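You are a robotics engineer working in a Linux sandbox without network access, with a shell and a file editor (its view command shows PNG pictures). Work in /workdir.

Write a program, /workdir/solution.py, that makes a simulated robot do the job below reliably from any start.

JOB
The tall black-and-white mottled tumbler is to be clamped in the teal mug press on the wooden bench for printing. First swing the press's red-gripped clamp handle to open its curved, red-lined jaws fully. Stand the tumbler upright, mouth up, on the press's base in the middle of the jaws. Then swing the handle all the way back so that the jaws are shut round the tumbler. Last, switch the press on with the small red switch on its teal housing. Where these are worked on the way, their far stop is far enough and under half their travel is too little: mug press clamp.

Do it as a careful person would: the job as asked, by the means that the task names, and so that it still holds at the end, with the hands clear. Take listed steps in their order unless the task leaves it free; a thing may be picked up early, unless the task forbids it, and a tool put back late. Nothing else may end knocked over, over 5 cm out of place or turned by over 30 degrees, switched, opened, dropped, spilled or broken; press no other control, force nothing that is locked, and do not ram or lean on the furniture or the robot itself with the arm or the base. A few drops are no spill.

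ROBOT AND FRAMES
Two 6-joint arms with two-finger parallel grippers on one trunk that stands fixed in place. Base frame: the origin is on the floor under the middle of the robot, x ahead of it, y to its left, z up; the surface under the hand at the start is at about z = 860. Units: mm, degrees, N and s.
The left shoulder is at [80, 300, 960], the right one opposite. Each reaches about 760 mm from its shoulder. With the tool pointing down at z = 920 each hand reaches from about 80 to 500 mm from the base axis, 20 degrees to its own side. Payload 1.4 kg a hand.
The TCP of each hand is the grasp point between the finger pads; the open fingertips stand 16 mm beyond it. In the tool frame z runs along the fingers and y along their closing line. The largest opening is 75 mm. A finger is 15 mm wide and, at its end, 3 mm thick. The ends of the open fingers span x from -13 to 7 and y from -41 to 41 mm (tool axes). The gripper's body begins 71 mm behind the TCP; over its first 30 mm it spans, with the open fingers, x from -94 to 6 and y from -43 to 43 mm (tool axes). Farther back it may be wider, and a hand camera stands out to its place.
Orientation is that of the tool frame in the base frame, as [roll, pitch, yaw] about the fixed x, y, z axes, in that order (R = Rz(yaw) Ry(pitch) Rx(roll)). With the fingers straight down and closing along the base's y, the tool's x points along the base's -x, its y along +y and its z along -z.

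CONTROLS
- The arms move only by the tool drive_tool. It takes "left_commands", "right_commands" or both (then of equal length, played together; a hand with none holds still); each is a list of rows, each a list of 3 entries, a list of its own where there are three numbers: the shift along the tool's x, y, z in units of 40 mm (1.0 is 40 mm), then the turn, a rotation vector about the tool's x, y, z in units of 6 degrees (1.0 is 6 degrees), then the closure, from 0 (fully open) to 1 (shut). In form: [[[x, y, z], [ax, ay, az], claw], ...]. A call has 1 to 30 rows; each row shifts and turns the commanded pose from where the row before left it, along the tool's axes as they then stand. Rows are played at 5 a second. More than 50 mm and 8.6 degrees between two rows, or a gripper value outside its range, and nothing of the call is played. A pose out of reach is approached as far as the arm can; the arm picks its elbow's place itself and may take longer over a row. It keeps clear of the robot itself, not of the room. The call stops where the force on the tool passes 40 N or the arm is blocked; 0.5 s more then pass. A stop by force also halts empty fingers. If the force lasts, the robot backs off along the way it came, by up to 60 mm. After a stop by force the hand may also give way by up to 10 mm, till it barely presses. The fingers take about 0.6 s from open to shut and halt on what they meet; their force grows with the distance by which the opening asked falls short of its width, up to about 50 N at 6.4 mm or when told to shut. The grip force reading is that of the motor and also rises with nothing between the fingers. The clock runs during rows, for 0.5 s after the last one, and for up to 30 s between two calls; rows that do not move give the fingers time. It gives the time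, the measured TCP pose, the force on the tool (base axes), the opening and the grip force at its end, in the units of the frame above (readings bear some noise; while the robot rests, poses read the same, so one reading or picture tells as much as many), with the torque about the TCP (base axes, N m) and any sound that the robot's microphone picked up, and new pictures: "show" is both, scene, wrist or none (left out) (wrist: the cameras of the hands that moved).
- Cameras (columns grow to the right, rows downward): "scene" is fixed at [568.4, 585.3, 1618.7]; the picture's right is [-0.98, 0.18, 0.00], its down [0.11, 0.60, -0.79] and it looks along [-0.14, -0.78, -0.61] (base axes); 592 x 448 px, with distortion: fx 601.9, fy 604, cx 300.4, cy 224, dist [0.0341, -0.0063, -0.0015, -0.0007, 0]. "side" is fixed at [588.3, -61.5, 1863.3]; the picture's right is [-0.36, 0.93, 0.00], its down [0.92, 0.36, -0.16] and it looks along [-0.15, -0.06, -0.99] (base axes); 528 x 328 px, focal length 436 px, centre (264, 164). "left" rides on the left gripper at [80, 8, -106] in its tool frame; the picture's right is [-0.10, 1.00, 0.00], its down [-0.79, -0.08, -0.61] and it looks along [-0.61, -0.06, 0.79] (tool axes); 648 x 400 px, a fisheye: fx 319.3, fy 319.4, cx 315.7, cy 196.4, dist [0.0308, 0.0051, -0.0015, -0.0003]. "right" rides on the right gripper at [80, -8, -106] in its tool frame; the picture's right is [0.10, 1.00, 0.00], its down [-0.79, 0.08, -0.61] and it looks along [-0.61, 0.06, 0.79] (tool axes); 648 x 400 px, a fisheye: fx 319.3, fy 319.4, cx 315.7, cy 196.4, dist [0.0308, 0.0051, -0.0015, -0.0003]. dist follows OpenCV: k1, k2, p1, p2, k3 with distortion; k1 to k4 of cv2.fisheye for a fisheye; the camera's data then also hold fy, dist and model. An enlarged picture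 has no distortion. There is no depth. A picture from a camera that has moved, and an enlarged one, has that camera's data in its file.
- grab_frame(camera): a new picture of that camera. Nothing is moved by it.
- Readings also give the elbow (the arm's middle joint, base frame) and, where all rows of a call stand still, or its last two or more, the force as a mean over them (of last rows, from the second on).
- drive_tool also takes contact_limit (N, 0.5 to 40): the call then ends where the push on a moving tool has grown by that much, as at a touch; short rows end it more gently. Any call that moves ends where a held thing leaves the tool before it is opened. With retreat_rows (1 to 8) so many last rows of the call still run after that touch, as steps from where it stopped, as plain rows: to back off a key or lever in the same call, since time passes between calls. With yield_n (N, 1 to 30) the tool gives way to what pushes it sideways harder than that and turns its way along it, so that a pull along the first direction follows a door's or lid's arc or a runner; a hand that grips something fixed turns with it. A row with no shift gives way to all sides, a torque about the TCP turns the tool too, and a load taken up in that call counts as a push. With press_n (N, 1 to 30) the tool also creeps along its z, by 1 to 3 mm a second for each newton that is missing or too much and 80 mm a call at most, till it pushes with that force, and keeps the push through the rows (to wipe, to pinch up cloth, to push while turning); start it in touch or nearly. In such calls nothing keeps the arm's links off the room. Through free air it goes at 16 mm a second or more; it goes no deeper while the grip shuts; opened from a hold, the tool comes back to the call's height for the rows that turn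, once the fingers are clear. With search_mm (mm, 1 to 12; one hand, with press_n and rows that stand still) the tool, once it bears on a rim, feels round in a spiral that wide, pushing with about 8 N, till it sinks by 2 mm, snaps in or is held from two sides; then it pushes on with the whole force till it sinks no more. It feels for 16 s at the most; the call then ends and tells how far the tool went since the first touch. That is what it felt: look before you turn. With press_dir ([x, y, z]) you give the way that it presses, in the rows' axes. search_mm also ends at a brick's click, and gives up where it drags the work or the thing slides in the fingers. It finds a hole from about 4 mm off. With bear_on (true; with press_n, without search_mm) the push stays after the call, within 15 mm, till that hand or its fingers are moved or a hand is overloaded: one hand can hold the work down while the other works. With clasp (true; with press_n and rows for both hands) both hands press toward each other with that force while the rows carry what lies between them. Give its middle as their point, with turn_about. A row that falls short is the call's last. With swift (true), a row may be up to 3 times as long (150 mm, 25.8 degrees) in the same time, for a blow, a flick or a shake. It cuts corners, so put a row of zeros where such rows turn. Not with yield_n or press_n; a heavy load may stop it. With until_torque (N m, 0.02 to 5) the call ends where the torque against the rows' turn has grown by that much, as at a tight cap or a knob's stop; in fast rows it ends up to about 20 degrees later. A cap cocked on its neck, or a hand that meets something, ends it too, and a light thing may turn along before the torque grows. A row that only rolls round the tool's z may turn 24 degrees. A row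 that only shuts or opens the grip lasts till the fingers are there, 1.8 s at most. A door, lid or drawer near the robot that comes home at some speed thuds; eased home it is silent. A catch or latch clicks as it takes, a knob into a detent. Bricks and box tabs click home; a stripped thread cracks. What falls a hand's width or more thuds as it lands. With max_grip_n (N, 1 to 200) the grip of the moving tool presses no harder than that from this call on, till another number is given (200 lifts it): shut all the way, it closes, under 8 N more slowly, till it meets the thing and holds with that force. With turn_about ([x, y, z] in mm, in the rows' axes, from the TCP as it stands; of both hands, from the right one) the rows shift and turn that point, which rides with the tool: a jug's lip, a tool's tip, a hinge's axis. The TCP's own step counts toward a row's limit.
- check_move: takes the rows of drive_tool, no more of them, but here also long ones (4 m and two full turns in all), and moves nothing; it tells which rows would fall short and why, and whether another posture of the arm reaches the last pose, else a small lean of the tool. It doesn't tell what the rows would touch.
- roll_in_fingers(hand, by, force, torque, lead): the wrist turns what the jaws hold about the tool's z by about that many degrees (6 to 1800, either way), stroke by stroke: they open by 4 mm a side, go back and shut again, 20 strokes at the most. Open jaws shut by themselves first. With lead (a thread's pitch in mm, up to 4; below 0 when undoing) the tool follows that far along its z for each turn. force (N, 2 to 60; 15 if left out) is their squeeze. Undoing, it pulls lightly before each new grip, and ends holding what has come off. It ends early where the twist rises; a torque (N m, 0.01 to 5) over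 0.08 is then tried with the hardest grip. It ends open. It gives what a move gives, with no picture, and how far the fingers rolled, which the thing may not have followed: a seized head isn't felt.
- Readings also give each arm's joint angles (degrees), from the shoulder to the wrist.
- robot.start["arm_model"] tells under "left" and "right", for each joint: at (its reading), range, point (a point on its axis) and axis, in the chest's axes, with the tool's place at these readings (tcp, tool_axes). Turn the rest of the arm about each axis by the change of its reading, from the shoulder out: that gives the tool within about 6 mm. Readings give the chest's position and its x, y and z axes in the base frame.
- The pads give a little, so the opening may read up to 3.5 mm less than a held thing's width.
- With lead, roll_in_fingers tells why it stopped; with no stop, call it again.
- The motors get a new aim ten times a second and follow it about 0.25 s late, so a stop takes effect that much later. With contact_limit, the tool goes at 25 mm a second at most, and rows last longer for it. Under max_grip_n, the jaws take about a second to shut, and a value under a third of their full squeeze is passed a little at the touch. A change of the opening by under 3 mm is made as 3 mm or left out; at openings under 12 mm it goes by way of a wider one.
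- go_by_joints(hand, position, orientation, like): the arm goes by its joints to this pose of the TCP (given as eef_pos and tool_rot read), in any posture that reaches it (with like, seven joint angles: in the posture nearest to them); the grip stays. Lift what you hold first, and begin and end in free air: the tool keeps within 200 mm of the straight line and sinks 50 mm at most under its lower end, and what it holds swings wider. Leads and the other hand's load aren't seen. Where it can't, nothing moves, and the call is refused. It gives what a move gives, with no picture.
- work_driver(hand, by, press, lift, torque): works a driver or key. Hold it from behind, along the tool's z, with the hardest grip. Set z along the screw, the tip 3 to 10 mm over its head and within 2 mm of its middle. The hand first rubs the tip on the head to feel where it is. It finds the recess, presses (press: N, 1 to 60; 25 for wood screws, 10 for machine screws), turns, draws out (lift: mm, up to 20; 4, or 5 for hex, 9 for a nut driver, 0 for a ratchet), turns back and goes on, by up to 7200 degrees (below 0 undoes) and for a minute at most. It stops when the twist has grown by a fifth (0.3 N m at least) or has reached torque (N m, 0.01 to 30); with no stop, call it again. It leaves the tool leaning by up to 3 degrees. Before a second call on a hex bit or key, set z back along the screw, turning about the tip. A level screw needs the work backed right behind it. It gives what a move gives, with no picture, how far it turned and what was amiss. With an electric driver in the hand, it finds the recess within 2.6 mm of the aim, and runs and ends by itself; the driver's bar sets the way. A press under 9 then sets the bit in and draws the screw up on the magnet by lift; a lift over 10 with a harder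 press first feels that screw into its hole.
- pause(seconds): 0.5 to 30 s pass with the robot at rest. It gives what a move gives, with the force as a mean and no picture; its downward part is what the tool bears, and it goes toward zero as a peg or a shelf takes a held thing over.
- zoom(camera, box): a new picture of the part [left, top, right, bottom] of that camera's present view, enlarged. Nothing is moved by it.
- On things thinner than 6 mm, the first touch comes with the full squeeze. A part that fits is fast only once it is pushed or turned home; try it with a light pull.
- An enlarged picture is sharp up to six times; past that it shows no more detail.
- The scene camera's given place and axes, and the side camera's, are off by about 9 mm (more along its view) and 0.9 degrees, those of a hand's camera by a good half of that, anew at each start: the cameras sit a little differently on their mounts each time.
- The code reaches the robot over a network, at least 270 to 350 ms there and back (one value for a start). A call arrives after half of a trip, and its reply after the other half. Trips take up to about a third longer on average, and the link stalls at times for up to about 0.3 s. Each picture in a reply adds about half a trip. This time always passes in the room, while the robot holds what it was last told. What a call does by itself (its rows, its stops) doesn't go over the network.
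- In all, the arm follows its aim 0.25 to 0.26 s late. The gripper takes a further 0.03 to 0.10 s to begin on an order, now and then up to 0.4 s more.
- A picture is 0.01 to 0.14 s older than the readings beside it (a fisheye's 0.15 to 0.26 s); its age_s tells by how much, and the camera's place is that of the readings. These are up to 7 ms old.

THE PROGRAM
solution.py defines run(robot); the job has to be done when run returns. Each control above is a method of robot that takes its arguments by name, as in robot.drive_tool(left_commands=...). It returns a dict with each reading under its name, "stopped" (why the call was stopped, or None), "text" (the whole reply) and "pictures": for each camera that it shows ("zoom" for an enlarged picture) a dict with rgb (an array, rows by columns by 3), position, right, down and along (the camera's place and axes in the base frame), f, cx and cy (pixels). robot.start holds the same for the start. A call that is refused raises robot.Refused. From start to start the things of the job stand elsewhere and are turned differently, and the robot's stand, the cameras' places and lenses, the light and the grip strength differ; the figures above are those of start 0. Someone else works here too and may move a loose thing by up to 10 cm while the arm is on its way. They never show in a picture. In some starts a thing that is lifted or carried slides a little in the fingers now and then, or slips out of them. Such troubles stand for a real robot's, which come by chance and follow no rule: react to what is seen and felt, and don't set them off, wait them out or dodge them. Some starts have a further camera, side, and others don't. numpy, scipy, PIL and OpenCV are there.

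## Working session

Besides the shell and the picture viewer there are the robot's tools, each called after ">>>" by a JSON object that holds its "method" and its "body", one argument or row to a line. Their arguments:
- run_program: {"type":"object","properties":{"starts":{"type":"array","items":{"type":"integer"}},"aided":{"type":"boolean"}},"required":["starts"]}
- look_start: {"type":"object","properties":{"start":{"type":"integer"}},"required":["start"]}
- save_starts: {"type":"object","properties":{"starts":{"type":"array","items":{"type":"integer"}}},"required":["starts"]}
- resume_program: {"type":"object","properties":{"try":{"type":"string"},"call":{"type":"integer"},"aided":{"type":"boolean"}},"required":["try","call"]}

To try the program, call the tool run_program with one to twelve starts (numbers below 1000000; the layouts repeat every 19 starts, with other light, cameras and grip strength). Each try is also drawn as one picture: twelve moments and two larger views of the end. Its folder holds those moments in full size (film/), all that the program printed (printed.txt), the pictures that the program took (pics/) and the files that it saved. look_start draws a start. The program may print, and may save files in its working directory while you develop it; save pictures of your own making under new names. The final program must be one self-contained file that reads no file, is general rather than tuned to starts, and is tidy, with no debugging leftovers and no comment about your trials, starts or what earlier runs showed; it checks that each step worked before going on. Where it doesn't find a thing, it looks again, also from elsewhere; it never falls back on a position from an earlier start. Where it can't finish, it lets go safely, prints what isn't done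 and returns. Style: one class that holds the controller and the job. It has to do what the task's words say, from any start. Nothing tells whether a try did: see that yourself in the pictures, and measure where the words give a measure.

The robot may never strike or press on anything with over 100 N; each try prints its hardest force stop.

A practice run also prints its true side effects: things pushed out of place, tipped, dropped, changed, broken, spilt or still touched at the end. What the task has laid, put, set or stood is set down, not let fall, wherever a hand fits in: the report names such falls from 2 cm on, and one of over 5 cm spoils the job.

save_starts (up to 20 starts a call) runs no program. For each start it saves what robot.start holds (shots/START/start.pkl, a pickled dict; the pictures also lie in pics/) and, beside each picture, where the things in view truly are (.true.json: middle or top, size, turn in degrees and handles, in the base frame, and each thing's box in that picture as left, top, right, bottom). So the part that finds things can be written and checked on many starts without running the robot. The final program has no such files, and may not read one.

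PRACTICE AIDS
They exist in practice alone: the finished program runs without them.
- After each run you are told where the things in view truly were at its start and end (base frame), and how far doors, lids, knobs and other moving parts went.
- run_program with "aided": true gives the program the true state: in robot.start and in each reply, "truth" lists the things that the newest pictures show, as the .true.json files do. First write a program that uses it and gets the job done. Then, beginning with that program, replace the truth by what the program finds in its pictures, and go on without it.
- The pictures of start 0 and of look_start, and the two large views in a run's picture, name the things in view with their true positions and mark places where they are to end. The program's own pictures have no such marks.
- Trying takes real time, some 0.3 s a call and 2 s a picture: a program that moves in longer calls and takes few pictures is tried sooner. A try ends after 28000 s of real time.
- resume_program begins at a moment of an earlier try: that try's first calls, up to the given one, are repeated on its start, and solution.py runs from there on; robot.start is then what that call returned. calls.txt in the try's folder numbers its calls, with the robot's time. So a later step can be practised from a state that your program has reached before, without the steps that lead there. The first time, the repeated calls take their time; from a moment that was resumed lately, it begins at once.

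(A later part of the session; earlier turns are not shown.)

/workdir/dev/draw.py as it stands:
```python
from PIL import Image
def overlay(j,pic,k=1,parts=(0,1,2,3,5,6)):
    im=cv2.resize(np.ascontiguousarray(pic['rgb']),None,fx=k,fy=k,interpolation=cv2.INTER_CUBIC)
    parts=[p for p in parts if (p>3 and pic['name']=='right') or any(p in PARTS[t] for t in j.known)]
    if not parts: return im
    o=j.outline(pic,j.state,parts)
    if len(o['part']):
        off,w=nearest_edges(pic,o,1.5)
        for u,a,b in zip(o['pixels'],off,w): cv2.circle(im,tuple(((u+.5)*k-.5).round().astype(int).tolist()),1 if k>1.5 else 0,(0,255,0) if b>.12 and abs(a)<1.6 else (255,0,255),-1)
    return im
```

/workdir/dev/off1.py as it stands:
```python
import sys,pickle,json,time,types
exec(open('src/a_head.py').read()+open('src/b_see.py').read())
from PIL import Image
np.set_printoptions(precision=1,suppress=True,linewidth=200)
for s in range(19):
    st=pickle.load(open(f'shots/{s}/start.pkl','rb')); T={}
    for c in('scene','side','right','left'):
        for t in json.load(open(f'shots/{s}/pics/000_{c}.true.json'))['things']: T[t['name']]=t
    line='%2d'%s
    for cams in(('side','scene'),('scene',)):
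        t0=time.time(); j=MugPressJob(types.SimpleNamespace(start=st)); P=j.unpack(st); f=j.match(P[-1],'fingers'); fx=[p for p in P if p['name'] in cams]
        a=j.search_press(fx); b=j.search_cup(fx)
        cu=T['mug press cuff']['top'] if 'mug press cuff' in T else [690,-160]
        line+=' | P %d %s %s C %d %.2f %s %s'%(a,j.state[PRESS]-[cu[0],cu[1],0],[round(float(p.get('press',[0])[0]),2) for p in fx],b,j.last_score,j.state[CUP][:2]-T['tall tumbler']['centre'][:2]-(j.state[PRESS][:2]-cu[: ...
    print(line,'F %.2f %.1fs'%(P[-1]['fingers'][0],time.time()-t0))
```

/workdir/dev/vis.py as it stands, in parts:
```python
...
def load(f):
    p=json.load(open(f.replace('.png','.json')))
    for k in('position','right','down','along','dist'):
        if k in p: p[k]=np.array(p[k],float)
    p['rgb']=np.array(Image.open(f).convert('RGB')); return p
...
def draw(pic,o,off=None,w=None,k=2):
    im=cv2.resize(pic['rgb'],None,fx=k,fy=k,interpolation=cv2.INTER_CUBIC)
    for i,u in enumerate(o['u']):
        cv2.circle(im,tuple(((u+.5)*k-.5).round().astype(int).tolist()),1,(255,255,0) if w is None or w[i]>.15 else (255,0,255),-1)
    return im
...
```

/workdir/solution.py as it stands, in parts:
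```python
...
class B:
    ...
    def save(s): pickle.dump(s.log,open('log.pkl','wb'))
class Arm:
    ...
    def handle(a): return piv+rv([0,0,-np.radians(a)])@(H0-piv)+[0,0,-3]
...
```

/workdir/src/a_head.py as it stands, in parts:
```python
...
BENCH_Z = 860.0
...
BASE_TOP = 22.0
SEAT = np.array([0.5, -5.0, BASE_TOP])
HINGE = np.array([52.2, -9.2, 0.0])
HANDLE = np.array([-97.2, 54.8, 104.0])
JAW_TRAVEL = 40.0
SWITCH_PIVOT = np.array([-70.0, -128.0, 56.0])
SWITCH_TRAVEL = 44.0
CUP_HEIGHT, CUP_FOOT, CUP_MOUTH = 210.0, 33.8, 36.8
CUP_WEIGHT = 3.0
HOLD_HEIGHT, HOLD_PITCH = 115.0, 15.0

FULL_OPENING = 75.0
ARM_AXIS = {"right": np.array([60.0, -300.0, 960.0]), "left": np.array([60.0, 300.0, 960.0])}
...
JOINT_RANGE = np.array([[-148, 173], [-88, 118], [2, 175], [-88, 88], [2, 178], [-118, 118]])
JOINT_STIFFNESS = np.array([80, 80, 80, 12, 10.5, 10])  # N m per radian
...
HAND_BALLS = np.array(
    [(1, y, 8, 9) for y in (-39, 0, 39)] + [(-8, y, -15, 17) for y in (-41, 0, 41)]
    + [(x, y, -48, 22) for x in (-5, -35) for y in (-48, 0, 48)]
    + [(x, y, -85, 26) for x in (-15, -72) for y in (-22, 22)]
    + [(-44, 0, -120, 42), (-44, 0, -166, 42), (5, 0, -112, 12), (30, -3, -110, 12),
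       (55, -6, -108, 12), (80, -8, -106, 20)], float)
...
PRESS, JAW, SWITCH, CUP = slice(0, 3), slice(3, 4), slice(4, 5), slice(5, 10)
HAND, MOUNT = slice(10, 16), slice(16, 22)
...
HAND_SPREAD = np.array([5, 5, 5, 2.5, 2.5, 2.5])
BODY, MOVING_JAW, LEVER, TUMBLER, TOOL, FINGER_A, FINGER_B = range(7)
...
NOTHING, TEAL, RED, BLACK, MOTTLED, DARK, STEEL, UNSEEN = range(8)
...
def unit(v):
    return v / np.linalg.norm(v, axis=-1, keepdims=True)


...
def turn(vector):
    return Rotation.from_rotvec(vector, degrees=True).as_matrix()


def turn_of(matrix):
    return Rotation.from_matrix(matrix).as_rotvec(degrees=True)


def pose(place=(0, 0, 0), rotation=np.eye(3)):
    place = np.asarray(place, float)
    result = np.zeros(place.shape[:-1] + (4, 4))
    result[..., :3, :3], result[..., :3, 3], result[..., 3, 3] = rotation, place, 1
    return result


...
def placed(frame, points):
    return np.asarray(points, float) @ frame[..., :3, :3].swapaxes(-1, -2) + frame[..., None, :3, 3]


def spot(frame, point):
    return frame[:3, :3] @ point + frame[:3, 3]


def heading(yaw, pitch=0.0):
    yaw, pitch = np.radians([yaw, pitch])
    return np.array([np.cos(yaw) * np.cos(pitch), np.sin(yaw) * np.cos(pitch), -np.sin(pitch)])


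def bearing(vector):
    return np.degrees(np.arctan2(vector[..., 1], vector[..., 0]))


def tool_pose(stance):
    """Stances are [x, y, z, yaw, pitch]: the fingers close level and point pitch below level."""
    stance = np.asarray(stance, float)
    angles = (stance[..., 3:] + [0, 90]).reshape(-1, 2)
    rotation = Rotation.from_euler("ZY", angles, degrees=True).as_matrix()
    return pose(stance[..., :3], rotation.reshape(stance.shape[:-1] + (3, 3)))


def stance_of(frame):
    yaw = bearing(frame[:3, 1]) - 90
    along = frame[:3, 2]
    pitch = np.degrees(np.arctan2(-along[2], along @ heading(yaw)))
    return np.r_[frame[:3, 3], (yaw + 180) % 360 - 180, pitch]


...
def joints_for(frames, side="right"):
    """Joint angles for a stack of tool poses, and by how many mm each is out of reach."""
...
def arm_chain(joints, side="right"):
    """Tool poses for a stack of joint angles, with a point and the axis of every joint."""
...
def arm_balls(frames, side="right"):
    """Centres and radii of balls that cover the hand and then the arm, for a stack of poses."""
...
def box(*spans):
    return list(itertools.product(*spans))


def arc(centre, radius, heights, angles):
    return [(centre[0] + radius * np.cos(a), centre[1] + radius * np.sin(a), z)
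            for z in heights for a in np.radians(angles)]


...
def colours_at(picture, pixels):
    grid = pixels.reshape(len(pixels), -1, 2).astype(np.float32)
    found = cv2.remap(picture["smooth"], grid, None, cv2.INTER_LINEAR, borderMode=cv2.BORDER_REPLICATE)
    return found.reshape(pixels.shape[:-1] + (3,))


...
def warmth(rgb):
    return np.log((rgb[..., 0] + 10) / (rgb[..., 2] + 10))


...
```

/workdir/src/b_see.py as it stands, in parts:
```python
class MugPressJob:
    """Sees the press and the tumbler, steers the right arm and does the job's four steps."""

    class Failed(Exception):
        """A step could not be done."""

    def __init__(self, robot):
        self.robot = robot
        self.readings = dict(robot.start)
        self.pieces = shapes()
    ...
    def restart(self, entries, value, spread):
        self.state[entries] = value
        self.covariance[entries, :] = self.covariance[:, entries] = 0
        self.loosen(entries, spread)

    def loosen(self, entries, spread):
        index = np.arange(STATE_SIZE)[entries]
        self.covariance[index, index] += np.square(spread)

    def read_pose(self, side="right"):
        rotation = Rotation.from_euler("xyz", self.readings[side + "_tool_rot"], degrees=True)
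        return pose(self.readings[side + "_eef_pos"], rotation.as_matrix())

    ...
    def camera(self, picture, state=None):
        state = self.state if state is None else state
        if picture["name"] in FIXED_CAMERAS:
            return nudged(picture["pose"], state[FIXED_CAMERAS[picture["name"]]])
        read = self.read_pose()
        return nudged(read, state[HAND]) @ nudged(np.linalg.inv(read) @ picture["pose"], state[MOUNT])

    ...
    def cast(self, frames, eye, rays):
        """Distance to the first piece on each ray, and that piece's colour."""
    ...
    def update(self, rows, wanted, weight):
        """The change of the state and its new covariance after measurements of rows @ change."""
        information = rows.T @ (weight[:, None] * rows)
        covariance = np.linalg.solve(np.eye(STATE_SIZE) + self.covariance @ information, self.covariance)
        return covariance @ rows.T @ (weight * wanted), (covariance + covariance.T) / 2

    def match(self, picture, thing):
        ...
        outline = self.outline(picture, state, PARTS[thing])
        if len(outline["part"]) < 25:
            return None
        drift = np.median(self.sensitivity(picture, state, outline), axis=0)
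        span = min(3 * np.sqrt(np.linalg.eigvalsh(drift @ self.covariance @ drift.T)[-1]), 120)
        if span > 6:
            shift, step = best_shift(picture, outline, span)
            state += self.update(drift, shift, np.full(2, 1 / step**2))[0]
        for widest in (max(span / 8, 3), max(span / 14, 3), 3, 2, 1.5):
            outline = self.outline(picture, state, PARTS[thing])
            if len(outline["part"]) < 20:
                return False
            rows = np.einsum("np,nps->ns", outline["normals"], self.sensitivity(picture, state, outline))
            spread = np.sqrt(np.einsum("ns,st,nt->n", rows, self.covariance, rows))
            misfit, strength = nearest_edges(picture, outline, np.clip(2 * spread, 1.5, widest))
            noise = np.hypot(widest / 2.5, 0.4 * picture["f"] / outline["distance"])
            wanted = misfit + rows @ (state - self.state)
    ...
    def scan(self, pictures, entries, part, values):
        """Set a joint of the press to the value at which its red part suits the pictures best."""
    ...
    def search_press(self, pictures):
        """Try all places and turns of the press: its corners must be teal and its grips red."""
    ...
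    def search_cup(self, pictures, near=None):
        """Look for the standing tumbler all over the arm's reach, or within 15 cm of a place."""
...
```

```bash
cd /workdir
python - <<'E'
s=open('src/b_see.py').read()
s=s.replace("for widest in (max(span / 8, 3), max(span / 14, 3), 3, 2, 1.5):","for widest in [w for w in (span / 5, span / 8, span / 13) if w > 3] + [3, 2, 1.5]:")
s=s.replace('''    class Failed(Exception):
        """A step could not be done."""
''','''    class Failed(Exception):
        """A step could not be done."""

    class Dropped(Failed):
        """The tumbler has left the fingers."""
''')
s+='''    def look(self, reply=None):
        """Update the belief from a reply's pictures, and search again for what is no longer there."""
        pictures = self.unpack(reply) if reply else self.all_pictures()
        self.loosen(CUP, [1, 1, 0, 0, 0] if self.held is None else [0.7, 0.7, 2, 1, 1])
        for thing in ("press", "cup"):
            found = [self.match(picture, thing) for picture in pictures] if thing in self.known else [False]
            if False in found and (thing == "cup" or True not in found):
                if reply:
                    return self.look()
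                self.find_again(pictures, thing, True in found)
        return pictures

    def all_pictures(self):
        names = [name for name in ("side", "scene", "right") if name in self.robot.start["pictures"]]
        return [picture for name in names for picture in self.unpack(self.robot.grab_frame(camera=name))]

    def find_again(self, pictures, thing, partly_seen):
        before = self.state.copy(), self.covariance.copy(), set(self.known)
        if thing == "press":
            found = self.search_press(pictures)
        elif self.held is not None:
            self.loosen(CUP, [2, 2, 10, 4, 4])
            found = any([self.match(picture, "cup") for picture in pictures])
        elif "cup" in self.known and self.cup_on_press():
            self.loosen(CUP, [10, 10, 0, 1, 1])
            found = any([self.match(picture, "cup") for picture in pictures])
        else:
            found = self.search_cup(pictures, self.state[CUP][:3].copy() if "cup" in self.known else None)
        if not found and (partly_seen or thing == "press" or self.held is not None):
            self.state, self.covariance, self.known = before

    def cup_on_press(self):
        return self.state[CUP][2] > BENCH_Z + BASE_TOP / 2

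'''
open('src/b_see.py','w').write(s)
E
cat > src/c_act.py <<'E'
    # ------------------------------------------------------------ moving the arm

    def tool(self):
        return self.frames()[TOOL]

    def joints(self):
        return joints_for(self.read_pose()[None])[0][0]

    def drive(self, commands, still=2, show=None, **options):
        """Play commanded poses, one or more rows each, and take in the readings of the reply."""
        rows = []
        for target in commands:
            for frame in self.line(self.command, target, 42):
                step = np.linalg.inv(self.command) @ frame
                rows.append([(step[:3, 3] / 40).tolist(), (turn_of(step[:3, :3]) / 6).tolist(), self.claw])
                self.command = frame
        rows += [[[0, 0, 0], [0, 0, 0], self.claw]] * still
        before = self.joints()
        for first in range(0, len(rows), 30):
            if show and first + 30 >= len(rows):
                options["show"] = show
            reply = self.robot.drive_tool(right_commands=rows[first:first + 30], **options)
            self.readings.update(reply)
            if reply["stopped"]:
                self.command = self.read_pose()
                break
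        self.forget_hand_error(0.3 + np.abs(self.joints() - before).sum() / 6)
        return reply

    def forget_hand_error(self, amount):
        """The error of the hand's readings drifts as the posture and the load change."""
        keep = np.exp(-amount / 100)
        self.state[HAND] *= keep
        self.covariance[HAND, :] *= keep
        self.covariance[:, HAND] *= keep
        self.loosen(HAND, HAND_SPREAD * np.sqrt(1 - keep**2))

    @staticmethod
    def line(start, goal, step):
        shift, rotation = goal[:3, 3] - start[:3, 3], turn_of(goal[:3, :3] @ start[:3, :3].T)
        count = int(max(np.linalg.norm(shift), 5 * np.linalg.norm(rotation)) / step) + 1
        share = np.arange(1, count + 1)[:, None] / count
        return pose(start[:3, 3] + share * shift, turn(share * rotation) @ start[:3, :3])

    def loaded(self, joints, force):
        """The soft joints' aims at which the hand, at these angles, gives a force and bears its load."""
        frames, points, axes = arm_chain(joints)
        torque = np.cross(axes, frames[:, None, :3, 3] - points) @ (force + np.array([0, 0, self.load])) / 1000
        return joints + np.degrees(torque / JOINT_STIFFNESS)

    def follow(self, goals, force=0.0, learn=False, **options):
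        """Move through true poses, with each joint's aim led by its friction and its load."""
        error = self.state[HAND]
        joints, _ = joints_for(pose(goals[:, :3, 3] - error[:3], turn(-error[3:]) @ goals[:, :3, :3]))
        aims = self.loaded(joints, force)
        for aim, change in zip(aims, np.diff(np.vstack([self.joints(), joints]), axis=0)):
            self.drag = np.clip(self.drag + change / 0.05, -1, 1)
            aim += self.drag * np.where(self.drag > 0, *self.dead_band)
        reply = self.drive(arm_chain(aims)[0], **options)
        if learn and not reply["stopped"]:
            short = np.clip(joints[-1] - self.joints(), -1, 1)
            self.dead_band += 0.6 * np.array([short * (self.drag > 0.9), -short * (self.drag < -0.9)])
            self.dead_band = np.clip(self.dead_band, -1, 2)
        if self.held is not None and self.readings["right_opening"] < 60:
            raise self.Dropped("the tumbler slipped out of the fingers")
        return reply

    def go(self, goal, step=20, **options):
        return self.follow(self.line(self.tool(), goal, step), **options)

    def relax(self, **options):
        """Aim at where the hand is, so that it neither pushes nor springs away."""
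        self.drag[:] = 0
        return self.drive(arm_chain(self.loaded(self.joints()[None], 0.0))[0], **options)

    def grip(self, opening, **options):
        self.claw = float(1 - opening / FULL_OPENING)
        return self.drive([], still=7, **options)

    def servo(self, goal, tolerance, tries=4, show="wrist"):
        """Go to goal(), look, and correct until the error along the tool's axes is within tolerance."""
        for _ in range(tries):
            self.look(self.go(goal(), 10, learn=True, show=show))
            miss = np.linalg.inv(self.tool()) @ goal()
            if (np.abs(miss[:3, 3]) < tolerance).all() and np.linalg.norm(turn_of(miss[:3, :3])) < 2.5:
                return True
        return False

    def strain(self, direction, forces, travel):
        """Push harder step by step until what the fingers hold has given way by travel."""
        start, extra = self.read_pose(), np.zeros(3)
        for force in forces:
            here, _ = joints_for(pose(self.read_pose()[None, :3, 3], start[:3, :3]))
            aim = arm_chain(self.loaded(here, force * direction + extra))[0][0]
            reply = self.drive(self.line(self.command, aim, 8), still=3)
            if (self.read_pose() - start)[:3, 3] @ direction > travel:
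                return True
            if reply["stopped"]:
                return False
            extra += 0.6 * (force * direction + reply["right_mean force"])
        return False

    # ------------------------------------------------------------ finding free ways

    def obstacles(self, with_cup):
        """Upright prisms: frame of the middle of the foot, half sizes, rounding and height."""
        frames = self.frames()
        body, jaw = frames[BODY], frames[MOVING_JAW]
        prisms = [(body @ pose((20, -40, 0)), (100, 135), 0, BASE_TOP),
                  (body @ pose((55, -128, 0)), (55, 42), 0, 150),
                  (body @ pose((-18, -128, 0)), (18, 42), 0, 135),
                  (body @ pose((-53, -128, 0)), (17, 42), 0, 110),
                  (body @ pose((-80, -128, 0)), (10, 7), 0, 68),
                  (body @ pose((0, -10, 0)), (0, 0), 49, 100),
                  (jaw @ pose((0, -10, 0)), (0, 0), 49, 100),
                  (jaw @ pose((-60, 44, 0)), (30, 10), 4, 82),
                  (jaw @ pose(HANDLE * [1, 1, 0]), (0, 0), 10, 125),
                  (pose((600, 400, BENCH_Z)), (500, 240), 0, 280),
                  (pose((600, -800, BENCH_Z)), (500, 240), 0, 280)]
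        if with_cup and "cup" in self.known and self.held is None:
            prisms.append((frames[TUMBLER], (0, 0), CUP_MOUTH + 8, CUP_HEIGHT + 5))
        return prisms

    def clearance(self, stances, with_cup=True, prisms=None):
        """How far the arm, and the tumbler if it is held, keep from things and from the joints' limits."""
        frames = tool_pose(stances)
        centres, radii = arm_balls(frames)
        hand = len(HAND_BALLS)
        gaps = [(centres[:, :hand, 2] - radii[:hand] - BENCH_Z).min(1) + 10]
        own_base = pose(ARM_AXIS["right"] - [0, 0, 100]), (0, 0), 45, 130
        for prism in prisms or self.obstacles(with_cup) + [own_base]:
            frame, half, rounding, height = prism
            local = placed(np.linalg.inv(frame), centres)
            count = hand if prism is own_base else len(radii)
            side = self.plan_distance(local, half) - rounding
            above = local[..., 2] - height
            distance = np.hypot(np.maximum(side, 0), np.maximum(above, 0)) + np.minimum(np.maximum(side, above), 0)
            gaps.append((distance - radii)[:, :count].min(1))
            if self.held is not None:
                gaps.append(self.plan_distance(placed(np.linalg.inv(frame), stances[:, :3]), half) - rounding - CUP_MOUTH + 10)
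        joints, beyond = joints_for(frames)
        room = np.minimum(joints - JOINT_RANGE[:, 0], JOINT_RANGE[:, 1] - joints).min(1)
        return np.minimum(np.min(gaps, axis=0), np.where(beyond > 0, -beyond, 10 * room))

    @staticmethod
    def plan_distance(points, half):
        outside = np.abs(points[..., :2]) - half
        return np.linalg.norm(np.maximum(outside, 0), axis=-1) + np.minimum(outside.max(-1), 0)

    def route(self, goal, step):
        """Stances from here to the goal, by two waypoints that are tuned to keep clear of things."""
        start = stance_of(self.tool())
        scale = np.array([1, 1, 1, 4, 4])
        freedom = np.array([1, 1, 1, 0.2, 0.2])
        if self.held is not None:
            start[[2, 4]], freedom[[2, 4]] = goal[[2, 4]], 0
        share = np.linspace(0, 3, 37)
        blend = np.maximum(1 - np.abs(share[:, None] - np.arange(4)), 0)
        best = np.linspace(start, goal, 4)
        for spread in (130, 110, 80, 60, 40, 25, 15, 8):
            knots = np.tile(best, (90, 1, 1))
            knots[1:, 1:3] += spread * freedom * self.random.normal(size=(89, 2, 5)) * self.random.random((89, 2, 1))
            paths = blend @ knots
            gaps = self.clearance(paths.reshape(-1, 5)).reshape(len(paths), -1)
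            lengths = np.linalg.norm(np.diff(paths, axis=1) * scale, axis=2)
            want = np.maximum(45 - np.minimum(gaps[:, 1:], gaps[:, :-1]), 0)
            index = np.argmin((lengths * (1 + (want / 12)**3)).sum(1))
            best, gap = knots[index], gaps[index]
        if gap.min() < min(gap[0] - 4, gap[-1] - 4, 8):
            raise self.Failed("there is no free way for the arm")
        legs = [np.linspace(a, b, int(np.linalg.norm((b - a) * scale) / step) + 2)[1:] for a, b in zip(best, best[1:])]
        return np.vstack(legs)

    def travel(self, goal):
        """Take the empty hand to goal(). Near the tumbler it looks on the way whether that has moved."""
        for _ in range(10):
            path = self.route(goal(), 30)
            count = len(path)
            if "cup" in self.known and not self.cup_on_press():
                near = self.clearance(path, prisms=self.obstacles(True)[-1:]) < 110
                if near[:-8].any():
                    count = max(near.argmax(), 1) + 5
            reply = self.follow(tool_pose(path[:count]), show="both")
            if reply["stopped"]:
                raise self.Failed("the arm met something on its way")
            self.look(reply)
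            if count == len(path) and np.linalg.norm((goal() - path[-1])[:3]) < 25:
                return
        raise self.Failed("the hand did not get where it should")

    # ------------------------------------------------------------ the tumbler

    def survey(self):
        """Lift the hand clear of the bench, and look round until press and tumbler are found."""
        *fixed, own = self.unpack(self.robot.start)
        self.match(own, "fingers")
        if not (self.search_press(fixed) and self.search_cup(fixed)):
            here = stance_of(self.tool())
            self.follow(tool_pose(np.linspace(here, here + [0, 0, 150, 0, -10], 8)[1:]))
            self.go(tool_pose(here + [0, 0, 270, 0, -40]))
            self.look_round()

    def look_round(self):
        for y, yaw, pitch in ((-280, 20, 62), (-150, 0, 62), (-380, 45, 62), (-280, 20, 45)):
            stance = np.array([320, y, BENCH_Z + 290, yaw, pitch], float)
            if "press" in self.known:
                self.follow(tool_pose(self.route(stance, 30)))
            else:
                self.go(tool_pose(stance))
            self.look()
            if self.known >= {"press", "cup"}:
                return
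        raise self.Failed("the %s was not found" % ("standing tumbler" if "press" in self.known else "press"))

    def cup_stance(self, yaw, back=0.0):
        if "cup" not in self.known:
            raise self.Failed("the tumbler is out of sight")
        return np.r_[self.state[CUP][:3] + [0, 0, HOLD_HEIGHT] - back * heading(yaw), yaw, HOLD_PITCH]

    def approach_yaw(self):
        """The way from which the hand has most room at the tumbler, straight from the arm if it can."""
        radial = bearing(self.cup_stance(0)[:3] - ARM_AXIS["right"])
        def merit(offset):
            stances = np.array([self.cup_stance(radial + offset, back) for back in (0, 50, 100)])
            return min(self.clearance(stances, with_cup=False).min(), 35) - abs(offset) / 4
        return radial + max(range(-60, 61, 10), key=merit)

    def pick_cup(self):
        self.grip(FULL_OPENING)
        for _ in range(4):
            if "cup" not in self.known:
                self.look_round()
            if not self.cup_on_press():
                self.travel(lambda: self.cup_stance(self.approach_yaw(), 100))
            if self.close_in_on_cup(self.approach_yaw()):
                return
        raise self.Failed("the tumbler could not be gripped")

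    def close_in_on_cup(self, yaw):
        """Slide the fingers round the tumbler, which is only just narrower than they open, and grip."""
        for back, tolerance in ((90, (8, 5, 10)), (40, (4, 1.5, 8)), (0, (5, 2.5, 4))):
            place = self.state[CUP][:3].copy()
            self.servo(lambda: tool_pose(self.cup_stance(yaw, back)), tolerance, 4 if back else 2)
            if "cup" not in self.known or np.linalg.norm(self.state[CUP][:3] - place) > 30:
                break
        else:
            self.drag[:] = 0
            self.relax(still=0)
            self.grip(0, max_grip_n=CUP_GRIP)
            if self.readings["right_opening"] > 60:
                self.held = np.linalg.inv(self.tool())
                self.restart(CUP, self.state[CUP].copy(), [2, 2, 2, 1.5, 1.5])
                self.load = CUP_WEIGHT
                return True
            self.grip(FULL_OPENING)
        self.back_off(40)
        return False

    def back_off(self, distance, step=12):
        tool = self.tool()
        self.look(self.go(pose(-distance * heading(stance_of(tool)[3])) @ tool, step, show="both"))

    def hold_pose(self, foot, yaw):
        """The tool's pose at which the held tumbler is upright with its foot at this place."""
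        frames = self.frames()
        cup = np.linalg.inv(frames[TOOL]) @ frames[TUMBLER]
        rotation = tool_pose([0, 0, 0, yaw, HOLD_PITCH])[:3, :3]
        rotation = turn(np.degrees(np.cross(rotation @ cup[:3, 2], [0, 0, 1]))) @ rotation
        return pose(foot - rotation @ cup[:3, 3], rotation)

    def carry(self, target):
        """Carry the tumbler low over the bench to above target(), so that it cannot fall far."""
        height = BENCH_Z + CARRY_LIFT
        here = np.r_[self.frames()[TUMBLER][:2, 3], height]
        yaw = stance_of(self.tool())[3]
        self.servo(lambda: self.hold_pose(here, yaw), (5, 15, 15), 2, "both")
        for _ in range(6):
            place = np.r_[target()[:2], height]
            path = self.route(np.r_[place + [0, 0, HOLD_HEIGHT], bearing(place - ARM_AXIS["right"]), HOLD_PITCH], 14)
            leg = path if len(path) < 18 else path[:12]
            self.look(self.follow(np.array([self.hold_pose(np.r_[s[:2], height], s[3]) for s in leg]),
                                  learn=True, show="both"))
            if leg is path:
                return

    def set_down(self, foot):
        """Lower the tumbler until it stands, let go and draw the fingers straight back."""
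        yaw = stance_of(self.tool())[3]
        self.go(self.hold_pose(foot - [0, 0, 6], yaw), 4)
        cup, self.load = self.frames()[TUMBLER], 0.0
        self.relax()
        cup, self.held = self.frames()[TUMBLER], None
        self.restart(CUP, [*cup[:2, 3], foot[2], 0, 0], [5, 5, 0.3, 0.3, 0.3])
        self.look(self.grip(FULL_OPENING, show="wrist"))
        tool = self.tool()
        aside = (self.state[CUP][:3] - tool[:3, 3]) @ tool[:3, 1] * tool[:3, 1]
        self.go(pose(aside - 35 * heading(yaw)) @ tool, 6, still=0)
        self.back_off(65, 20)

    def handle_sweep(self):
        return np.array([self.handle_stance(angle, 55 - angle / 2, back)
                         for angle in range(0, 51, 10) for back in (0, 70)])

    def cup_in_the_way(self):
        return self.clearance(self.handle_sweep(), prisms=self.obstacles(True)[-1:]).min() < 20

    def free_spot(self):
        """A bare place on the bench, left of the arm's way to the handle."""
        pictures, frames, sweep = self.all_pictures(), self.frames(), self.handle_sweep()
        disc = np.array(arc((0, 0), 55, [0], range(0, 360, 20)) + arc((0, 0), 30, [0], range(0, 360, 40)))
        def merit(place):
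            wood = []
            for picture in pictures:
                eye = self.camera(picture)[:3, 3]
                pixels, seen = self.pixels(picture, place + disc)
                seen &= self.cast(frames, eye, unit(place + disc - eye))[1] == NOTHING
                wood += list(warmth(colours_at(picture, pixels))[seen] > 0.4)
            gap = self.clearance(sweep, prisms=[(pose(place), (0, 0), CUP_MOUTH, CUP_HEIGHT)]).min()
            return 300 * np.mean(wood + [0.5]) + min(gap, 55) - 0.05 * np.linalg.norm(place - self.state[CUP][:3])
        return max(placed(frames[BODY], box(range(-250, -179, 23), range(110, 171, 20), [0])), key=merit)

    def with_cup(self, errand):
        """Pick the tumbler up and do the errand; if it slips out, find it and begin again."""
        for _ in range(4):
            self.pick_cup()
            try:
                return errand()
            except self.Dropped:
                self.recover_cup()
        raise self.Failed("the tumbler kept slipping out of the fingers")

    def recover_cup(self):
        foot = self.frames()[TUMBLER][:3, 3]
        on_press = self.plan_distance(spot(np.linalg.inv(self.frames()[BODY]), foot) - [20, -40, 0], (100, 135)) < 0
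        self.held, self.load = None, 0.0
        self.restart(CUP, [*foot[:2], BENCH_Z + BASE_TOP * on_press, 0, 0], [20, 20, 0.3, 0.3, 0.3])
        self.relax(still=0)
        self.grip(FULL_OPENING)
        self.back_off(80)

    def park_cup(self):
        place = self.free_spot()
        def errand():
            self.carry(lambda: place)
            self.set_down(place)
        self.with_cup(errand)

    def on_press(self, point):
        return spot(self.frames()[BODY], np.asarray(point, float))

    def seat_miss(self):
        return np.linalg.norm((self.frames()[TUMBLER][:3, 3] - self.on_press(SEAT))[:2])

    def seat_cup(self):
        """Slide the held tumbler in through the open jaws' gap and stand it in their middle."""
        def above(x, y):
            foot = self.on_press([x, y, BASE_TOP + SEAT_LIFT])
            return self.hold_pose(foot, bearing(foot - ARM_AXIS["right"]))
        if self.frames()[TUMBLER][2, 3] < BENCH_Z + BASE_TOP / 2:
            self.carry(lambda: self.on_press([-145, 5, 0]))
            self.servo(lambda: above(-135, 8), (3, 8, 10), 3, "both")
        self.servo(lambda: above(-15, 8), (4, 4, 8), 2, "both")
        self.servo(lambda: above(*SEAT[:2]), (4, 1.5, 2), 4, "both")
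        self.set_down(self.on_press(SEAT))

    def stand_cup(self):
        for _ in range(3):
            self.with_cup(self.seat_cup)
            self.look()
            if "cup" in self.known and self.seat_miss() < 5:
                return
        raise self.Failed("the tumbler does not stand in the middle of the jaws")

    # ------------------------------------------------------------ the clamp

    def handle_stance(self, angle, yaw, back=0.0):
        yaw = yaw + self.state[PRESS][2]
        grip = self.on_press(HINGE + turn([0, 0, -angle]) @ (HANDLE - HINGE))
        return np.r_[grip - back * heading(yaw, 30), yaw, 30]

    def jaw(self):
        return self.state[JAW][0]

    def take_handle(self, yaw):
        self.grip(50)
        self.travel(lambda: self.handle_stance(self.jaw(), yaw, 70))
        for back in (35, 0):
            self.servo(lambda: tool_pose(self.handle_stance(self.jaw(), yaw, back)), (4, 3, 3), 3)
        self.relax(still=0)
        self.grip(0, max_grip_n=200)
        return 14 < self.readings["right_opening"] < 24

    def leave_handle(self):
        self.relax()
        self.grip(50)
        tool = self.tool()
        self.go(pose(-70 * tool[:3, 2]) @ tool, 15)
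        return self.see_jaw()

    def see_jaw(self, reply=None):
        """Find the press and the angle of its jaw anew after the hand has worked the handle."""
        pictures = self.unpack(reply) if reply else self.all_pictures()
        self.loosen(PRESS, [6, 6, 2])
        self.forget_hand_error(10)
        self.scan(pictures, JAW, MOVING_JAW, np.arange(0, JAW_TRAVEL + 1, 2))
        if not any([self.match(picture, "press") for picture in pictures]):
            self.search_press(self.all_pictures())
        return self.jaw()

    def swing(self, angles, yaws):
        """Lead the held handle along its arc."""
        stances = np.array([self.handle_stance(angle, yaw) for angle, yaw in zip(angles, yaws)])
        return self.follow(tool_pose(stances), show="both")

    def open_clamp(self):
        for _ in range(4):
            while self.cup_in_the_way():
                self.park_cup()
            if self.take_handle(55 - self.jaw() / 2):
                if self.jaw() < 8:
                    # Pushing partly downward keeps the loose press from sliding.
                    self.strain(heading(62 + self.state[PRESS][2], 22), [12, 18, 22, *range(25, 40, 2)], 15)
                    self.see_jaw(self.drive([], show="both"))
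                if self.jaw() > 5:
                    angles = np.linspace(self.jaw(), JAW_TRAVEL + 8, 14)
                    self.swing(angles, 55 - angles / 2)
            if self.leave_handle() > JAW_TRAVEL - 1.5:
                return
        raise self.Failed("the jaws did not open fully")

    def shut_clamp(self):
        for _ in range(3):
            if self.take_handle(30):
                self.swing(np.linspace(self.jaw(), -4, 20), np.full(20, 30))
            if self.leave_handle() < 1.2:
                return
        raise self.Failed("the jaws did not shut")

    # ------------------------------------------------------------ the switch

    def switch_stance(self, back=0.0):
        yaw = self.state[PRESS][2]
        return np.r_[self.on_press(SWITCH_PIVOT + [-18, 0, -1]) - back * heading(yaw, 25), yaw, 42]

    def switch_on(self):
        for _ in range(3):
            self.grip(36)
            self.travel(lambda: self.switch_stance(70))
            for back in (25, 0):
                self.servo(lambda: tool_pose(self.switch_stance(back)), (2.5, 3, 2.5))
            self.relax(still=0)
            self.grip(0, max_grip_n=30)
            if self.readings["right_opening"] > 9:
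                self.strain(np.array([0, 0, 1.0]), [2, 4, 6, 8, 10, 13, 16], 9)
            self.relax()
            self.grip(36)
            pictures = self.unpack(self.go(tool_pose(self.switch_stance(60)), 10, show="wrist"))
            self.match(pictures[0], "press")
            self.scan(pictures, SWITCH, LEVER, np.arange(0, SWITCH_TRAVEL + 1, 4))
            if self.state[SWITCH][0] > SWITCH_TRAVEL - 10:
                return
        raise self.Failed("the switch did not go on")

    # ------------------------------------------------------------ the job

    def withdraw(self):
        self.travel(lambda: np.array([330, -300, BENCH_Z + 200, 0, 45.0]))

    def run(self):
        steps = [("find the press and the tumbler", self.survey), ("open the jaws", self.open_clamp),
                 ("stand the tumbler in the jaws", self.stand_cup), ("shut the jaws", self.shut_clamp),
                 ("switch the press on", self.switch_on), ("take the hand clear", self.withdraw)]
        for number, (_, step) in enumerate(steps):
            try:
                step()
            except (self.Failed, self.robot.Refused) as trouble:
                print("Stopped: %s. Not done: %s." % (trouble, "; ".join(name for name, _ in steps[number:])))
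                return
        print("The tumbler is clamped in the press, and the press is on.")


def run(robot):
    MugPressJob(robot).run()
E
sed -i 's/^HOLD_HEIGHT, HOLD_PITCH = 115.0, 15.0/CUP_GRIP = 200\nHOLD_HEIGHT, HOLD_PITCH = 115.0, 15.0\nCARRY_LIFT, SEAT_LIFT = 15.0, 12.0/' src/a_head.py
cat > dev/debug.py <<'E'

# ======================= debug wrapper (dev only) =======================
import inspect, pickle, traceback, time
np.set_printoptions(precision=1, suppress=True, linewidth=220)
class Debug(MugPressJob):
    n = 0; calls = 0
    def __init__(s, robot):
        s.f = open('trace.txt', 'w'); s.T = {}; s.last = {}; s.marks=[]
        super().__init__(robot); s.take(robot.start)
    def p(s, *a): print(*a, file=s.f, flush=True)
    def take(s, reply):
        s.T = {t['name']: t for t in reply.get('truth', []) or []}
    def where(s):
        return '/'.join(f.function[:9] for f in inspect.stack(0)[::-1] if f.function not in ('run', 'where', 'drive', 'follow', 'go', 'look', '<lambda>', '<module>', 'with_cup', 'errand','match','<listcomp>') and f.filename == __file__)[-38:]
    def drive(s, commands, **k):
        r = super().drive(commands, **k); s.take(r); s.calls += 1
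        heard = [l for l in r['text'].split('\n') if l.startswith('heard')]
        lead = joints_for(s.command[None])[0][0] - s.joints()
        s.p('%5.1f' % r['clock'], s.where(), len(commands), stance_of(s.tool()), 'lead', lead, 'F', np.array(r.get('right_mean force', r['right_contact_force'])), 'o', r['right_opening'], r['stopped'] or '', *heard)
        return r
    def match(s, pic, thing):
        t0=time.time(); r = super().match(pic, thing); q = pic.get(thing, (0, 0)); pic.setdefault('log', []).append('%s:%s%.2f/%d' % (thing[0], {True: '+', False: '-', None: '?'}[r], *q))
        return r
    def report(s, pics):
        F = s.frames(); txt = ''
        for p in pics:
            if p.get('done'): continue
            p['done'] = 1; s.n += 1; txt += ' %d%s[%s]' % (s.n, p['name'][:2], ' '.join(p.get('log', [])))
            Image.fromarray(overlay(s, p)).save('v%03d_%s.png' % (s.n, p['name']))
        if not txt: return
        T = s.T; e = ''
        if 'tall tumbler' in T: t = T['tall tumbler']; e += ' TRUE cup %s tilt %s foot %s' % (t['centre'][:2], t['tilt'], t['foot_top_z'][0])
        if 'mug press cuff' in T: e += ' press %s %s' % (T['mug press cuff']['top'][:2], T['mug press cuff']['yaw'] + 90)
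        if 'mug press clamp' in T: e += ' jaw %s' % T['mug press clamp']['now']
        if 'mug press power switch' in T: e += ' sw %s' % T['mug press power switch']['now']
        s.p('     ', txt, 'P', s.state[:5], 'cup', spot(F[TUMBLER], np.array([0, 0, 105.]))-[0,0,105], np.degrees(F[TUMBLER][:2, 2]), 'inhand', spot(np.linalg.inv(F[TOOL]) @ F[TUMBLER], np.array([0, 0, HOLD_HEIGHT])), 'H', s.state[HAND], e)
    def unpack(s, reply):
        P = super().unpack(reply); s.pending = getattr(s, 'pending', []) + P
        if reply.get('truth'): s.T.update({t['name']: t for t in reply['truth']})
        return P
    def flush(s):
        P, s.pending = getattr(s, 'pending', []), []; s.report(P)
    def route(s, goal, step):
        s.flush(); t0 = time.time(); r = super().route(goal, step); g = s.clearance(r); s.p('      route', len(r), 'gap %.0f %.0f %.0f' % (g[0], g.min(), g[-1]), 'top %.0f' % r[:, 2].max(), goal); return r
_drive = Debug.drive
def _d(s, commands, **k): s.flush(); return _drive(s, commands, **k)
Debug.drive = _d
def run(robot):
    j = Debug(robot)
    try: j.run()
    except Exception: j.p(traceback.format_exc()); print(traceback.format_exc()[-600:])
    j.flush(); j.p('mount', j.state[MOUNT], 'dead', j.dead_band.ravel()); print('t', j.readings['clock'], 'pics', j.n)
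E
cat > dev/build.py <<'E'
import sys
s=''.join(open('src/'+f).read() for f in('a_head.py','b_see.py','c_act.py'))
if 'debug' in sys.argv: s+=open('dev/draw.py').read()+open('dev/debug.py').read()
for a in sys.argv[1:]:
    if a.endswith('.py'): s+=open(a).read()
compile(s,'solution.py','exec'); open('solution.py','w').write(s); print(len(s.split('\n')),'lines')
E
python dev/build.py debug
cat > dev/off3.py <<'E'
import sys,pickle,json,time,types
exec(''.join(open('src/'+f).read() for f in('a_head.py','b_see.py','c_act.py')))
np.set_printoptions(precision=0,suppress=True,linewidth=200)
for s in range(19):
    st=pickle.load(open(f'shots/{s}/start.pkl','rb')); j=MugPressJob(types.SimpleNamespace(start=st)); *fx,own=j.unpack(st); j.match(own,'fingers'); j.search_press(fx); j.search_cup(fx)
    j.all_pictures=lambda:fx
    way=j.cup_in_the_way(); yaw=j.approach_yaw(); goal=j.cup_stance(yaw,100) if way else j.handle_stance(0,55,70); t=time.time()
    try: r=j.route(goal,30); g=j.clearance(r); txt='n %d gap %.0f %.0f %.0f top %.0f'%(len(r),j.clearance(stance_of(j.tool())[None])[0],g.min(),g[-1],r[:,2].max())
    except Exception as e: txt=repr(e)
    print(s,'fingers %.2f'%own['fingers'][0],j.state[MOUNT][:3],way,'yaw off %.0f'%(yaw-bearing(j.state[CUP][:3]-ARM_AXIS['right'])),txt,'%.1fs'%(time.time()-t),j.free_spot()-j.frames()[0][:3,3])
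print(j.clearance(np.array([[320,y,1150,yaw,p] for y, yaw, p in ((-280, 20, 62), (-150, 0, 62), (-380, 45, 62), (-280, 20, 45))]+[j.switch_stance(70),j.switch_stance(0),[330,-300,1060,0,45],[499,-300,1036,0,80],[499,-300,1156,0,50],[306,-300,1036,0,80]],float)))
E
python dev/off3.py
```

```text
1173 lines
0 fingers 1.00 [-5. -1. -3.] True yaw off 0 n 15 gap 18 37 39 top 975 1.1s [-204.  130.    0.]
1 fingers 0.75 [3. 2. 2.] True yaw off 0 n 15 gap 19 36 39 top 975 1.1s [-249.  171.    0.]
2 fingers 0.58 [ 6.  0. -7.] True yaw off 0 n 15 gap 18 36 39 top 975 1.1s [-248.  173.    0.]
3 fingers 0.99 [ 4.  1. -1.] True yaw off 0 n 15 gap 19 39 39 top 975 1.1s [-251.  169.    0.]
4 fingers 0.99 [-1. -5. -8.] True yaw off 0 n 13 gap 18 36 39 top 975 1.1s [-250.  110.    0.]
5 fingers 0.85 [ 3. -2.  3.] True yaw off 0 n 15 gap 19 38 39 top 975 1.1s [-250.  170.    0.]
6 fingers 0.85 [-1.  2.  6.] True yaw off 0 n 15 gap 18 36 39 top 975 1.1s [-251.  169.    0.]
7 fingers 0.99 [ 5. -3.  0.] True yaw off 0 n 14 gap 18 39 39 top 977 1.1s [-250.  150.    0.]
8 fingers 0.99 [ 1. -4.  4.] True yaw off 0 n 15 gap 12 28 39 top 975 1.1s [-250.  171.    0.]
9 fingers 0.97 [4. 3. 1.] True yaw off 0 n 21 gap -1 13 39 top 1031 1.1s [-226.  131.    0.]
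10 fingers 0.87 [-2.  1.  7.] True yaw off 10 n 16 gap 19 35 37 top 1006 1.1s [-250.  150.    0.]
11 fingers 0.95 [-5.  1.  5.] True yaw off 0 n 15 gap 18 31 39 top 975 1.1s [-250.  169.    0.]
12 fingers 0.97 [-2.  5.  7.] True yaw off 0 n 16 gap 18 39 39 top 985 1.1s [-252.  168.    0.]
13 fingers 1.00 [-2.  1. -4.] True yaw off 0 n 15 gap 18 37 39 top 975 1.2s [-227.  110.    0.]
14 fingers 0.98 [ 3. -2.  3.] True yaw off 0 n 14 gap 18 39 39 top 975 1.2s [-204.  110.    0.]
15 fingers 1.00 [-2.  1.  1.] True yaw off 0 n 13 gap 19 39 39 top 977 1.2s [-227.  171.    0.]
16 fingers 0.89 [ 9. -3.  2.] True yaw off 0 n 17 gap -7 9 39 top 975 1.1s [-248.  172.    0.]
17 fingers 1.00 [ 2.  1. -4.] True yaw off 0 n 13 gap 17 35 39 top 975 1.1s [-249.  171.    0.]
18 fingers 0.99 [-4.  3. 10.] True yaw off 0 n 15 gap 17 36 39 top 975 1.1s [-203.  111.    0.]
[ -10.  -46. -198.  183.  -43.  -47.  109.  -20.   67.   87.]
```

```bash
cd /workdir; cat > /tmp/t.py <<'E'
import sys,pickle,json,time,types
exec(''.join(open('src/'+f).read() for f in('a_head.py','b_see.py','c_act.py'))+open('dev/draw.py').read())
for z in(1000,1050,1100,1150,1200):
    out=[]
    for x in(240,280,320,400,500):
        P=np.arange(0,95,2.); q,b=joints_for(tool_pose(np.array([[x,-300,z,0,p] for p in P]))); ok=((q>JOINT_RANGE[:,0]+3)&(q<JOINT_RANGE[:,1]-3)).all(1)&(b==0); out.append((x,int(P[ok].min()),int(P[ok].max())) if ok.any() else None)
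    print(z,out)
ims=[]
for s in(1,2,5,10):
    st=pickle.load(open(f'shots/{s}/start.pkl','rb')); j=MugPressJob(types.SimpleNamespace(start=st)); *fx,own=j.unpack(st); j.match(own,'fingers'); print(j.state[MOUNT].round(1)); ims.append(overlay(j,own,2)[260:700,240:1060])
Image.fromarray(np.vstack([np.hstack(ims[:2]),np.hstack(ims[2:])])).save('/tmp/a.png')
E
python /tmp/t.py
```

```text
1000 [(240, 20, 94), (280, 10, 94), (320, 4, 94), (400, 0, 88), (500, 0, 78)]
1050 [(240, 12, 78), (280, 2, 82), (320, 0, 82), (400, 0, 78), (500, 0, 70)]
1100 [(240, 4, 64), (280, 0, 68), (320, 0, 70), (400, 0, 68), (500, 0, 60)]
1150 [(240, 0, 52), (280, 0, 56), (320, 0, 58), (400, 0, 58), (500, 0, 50)]
1200 [(240, 0, 42), (280, 0, 46), (320, 0, 48), (400, 0, 48), (500, 0, 40)]
[ 3.2  1.6  2.   0.1  0.1 -0.1]
[ 6.4  0.4 -6.7 -0.1  0.   0. ]
[ 3.1 -2.2  2.6  0.1  0.1 -0. ]
[-1.6  0.6  7.3  0.   0.1 -0. ]
```

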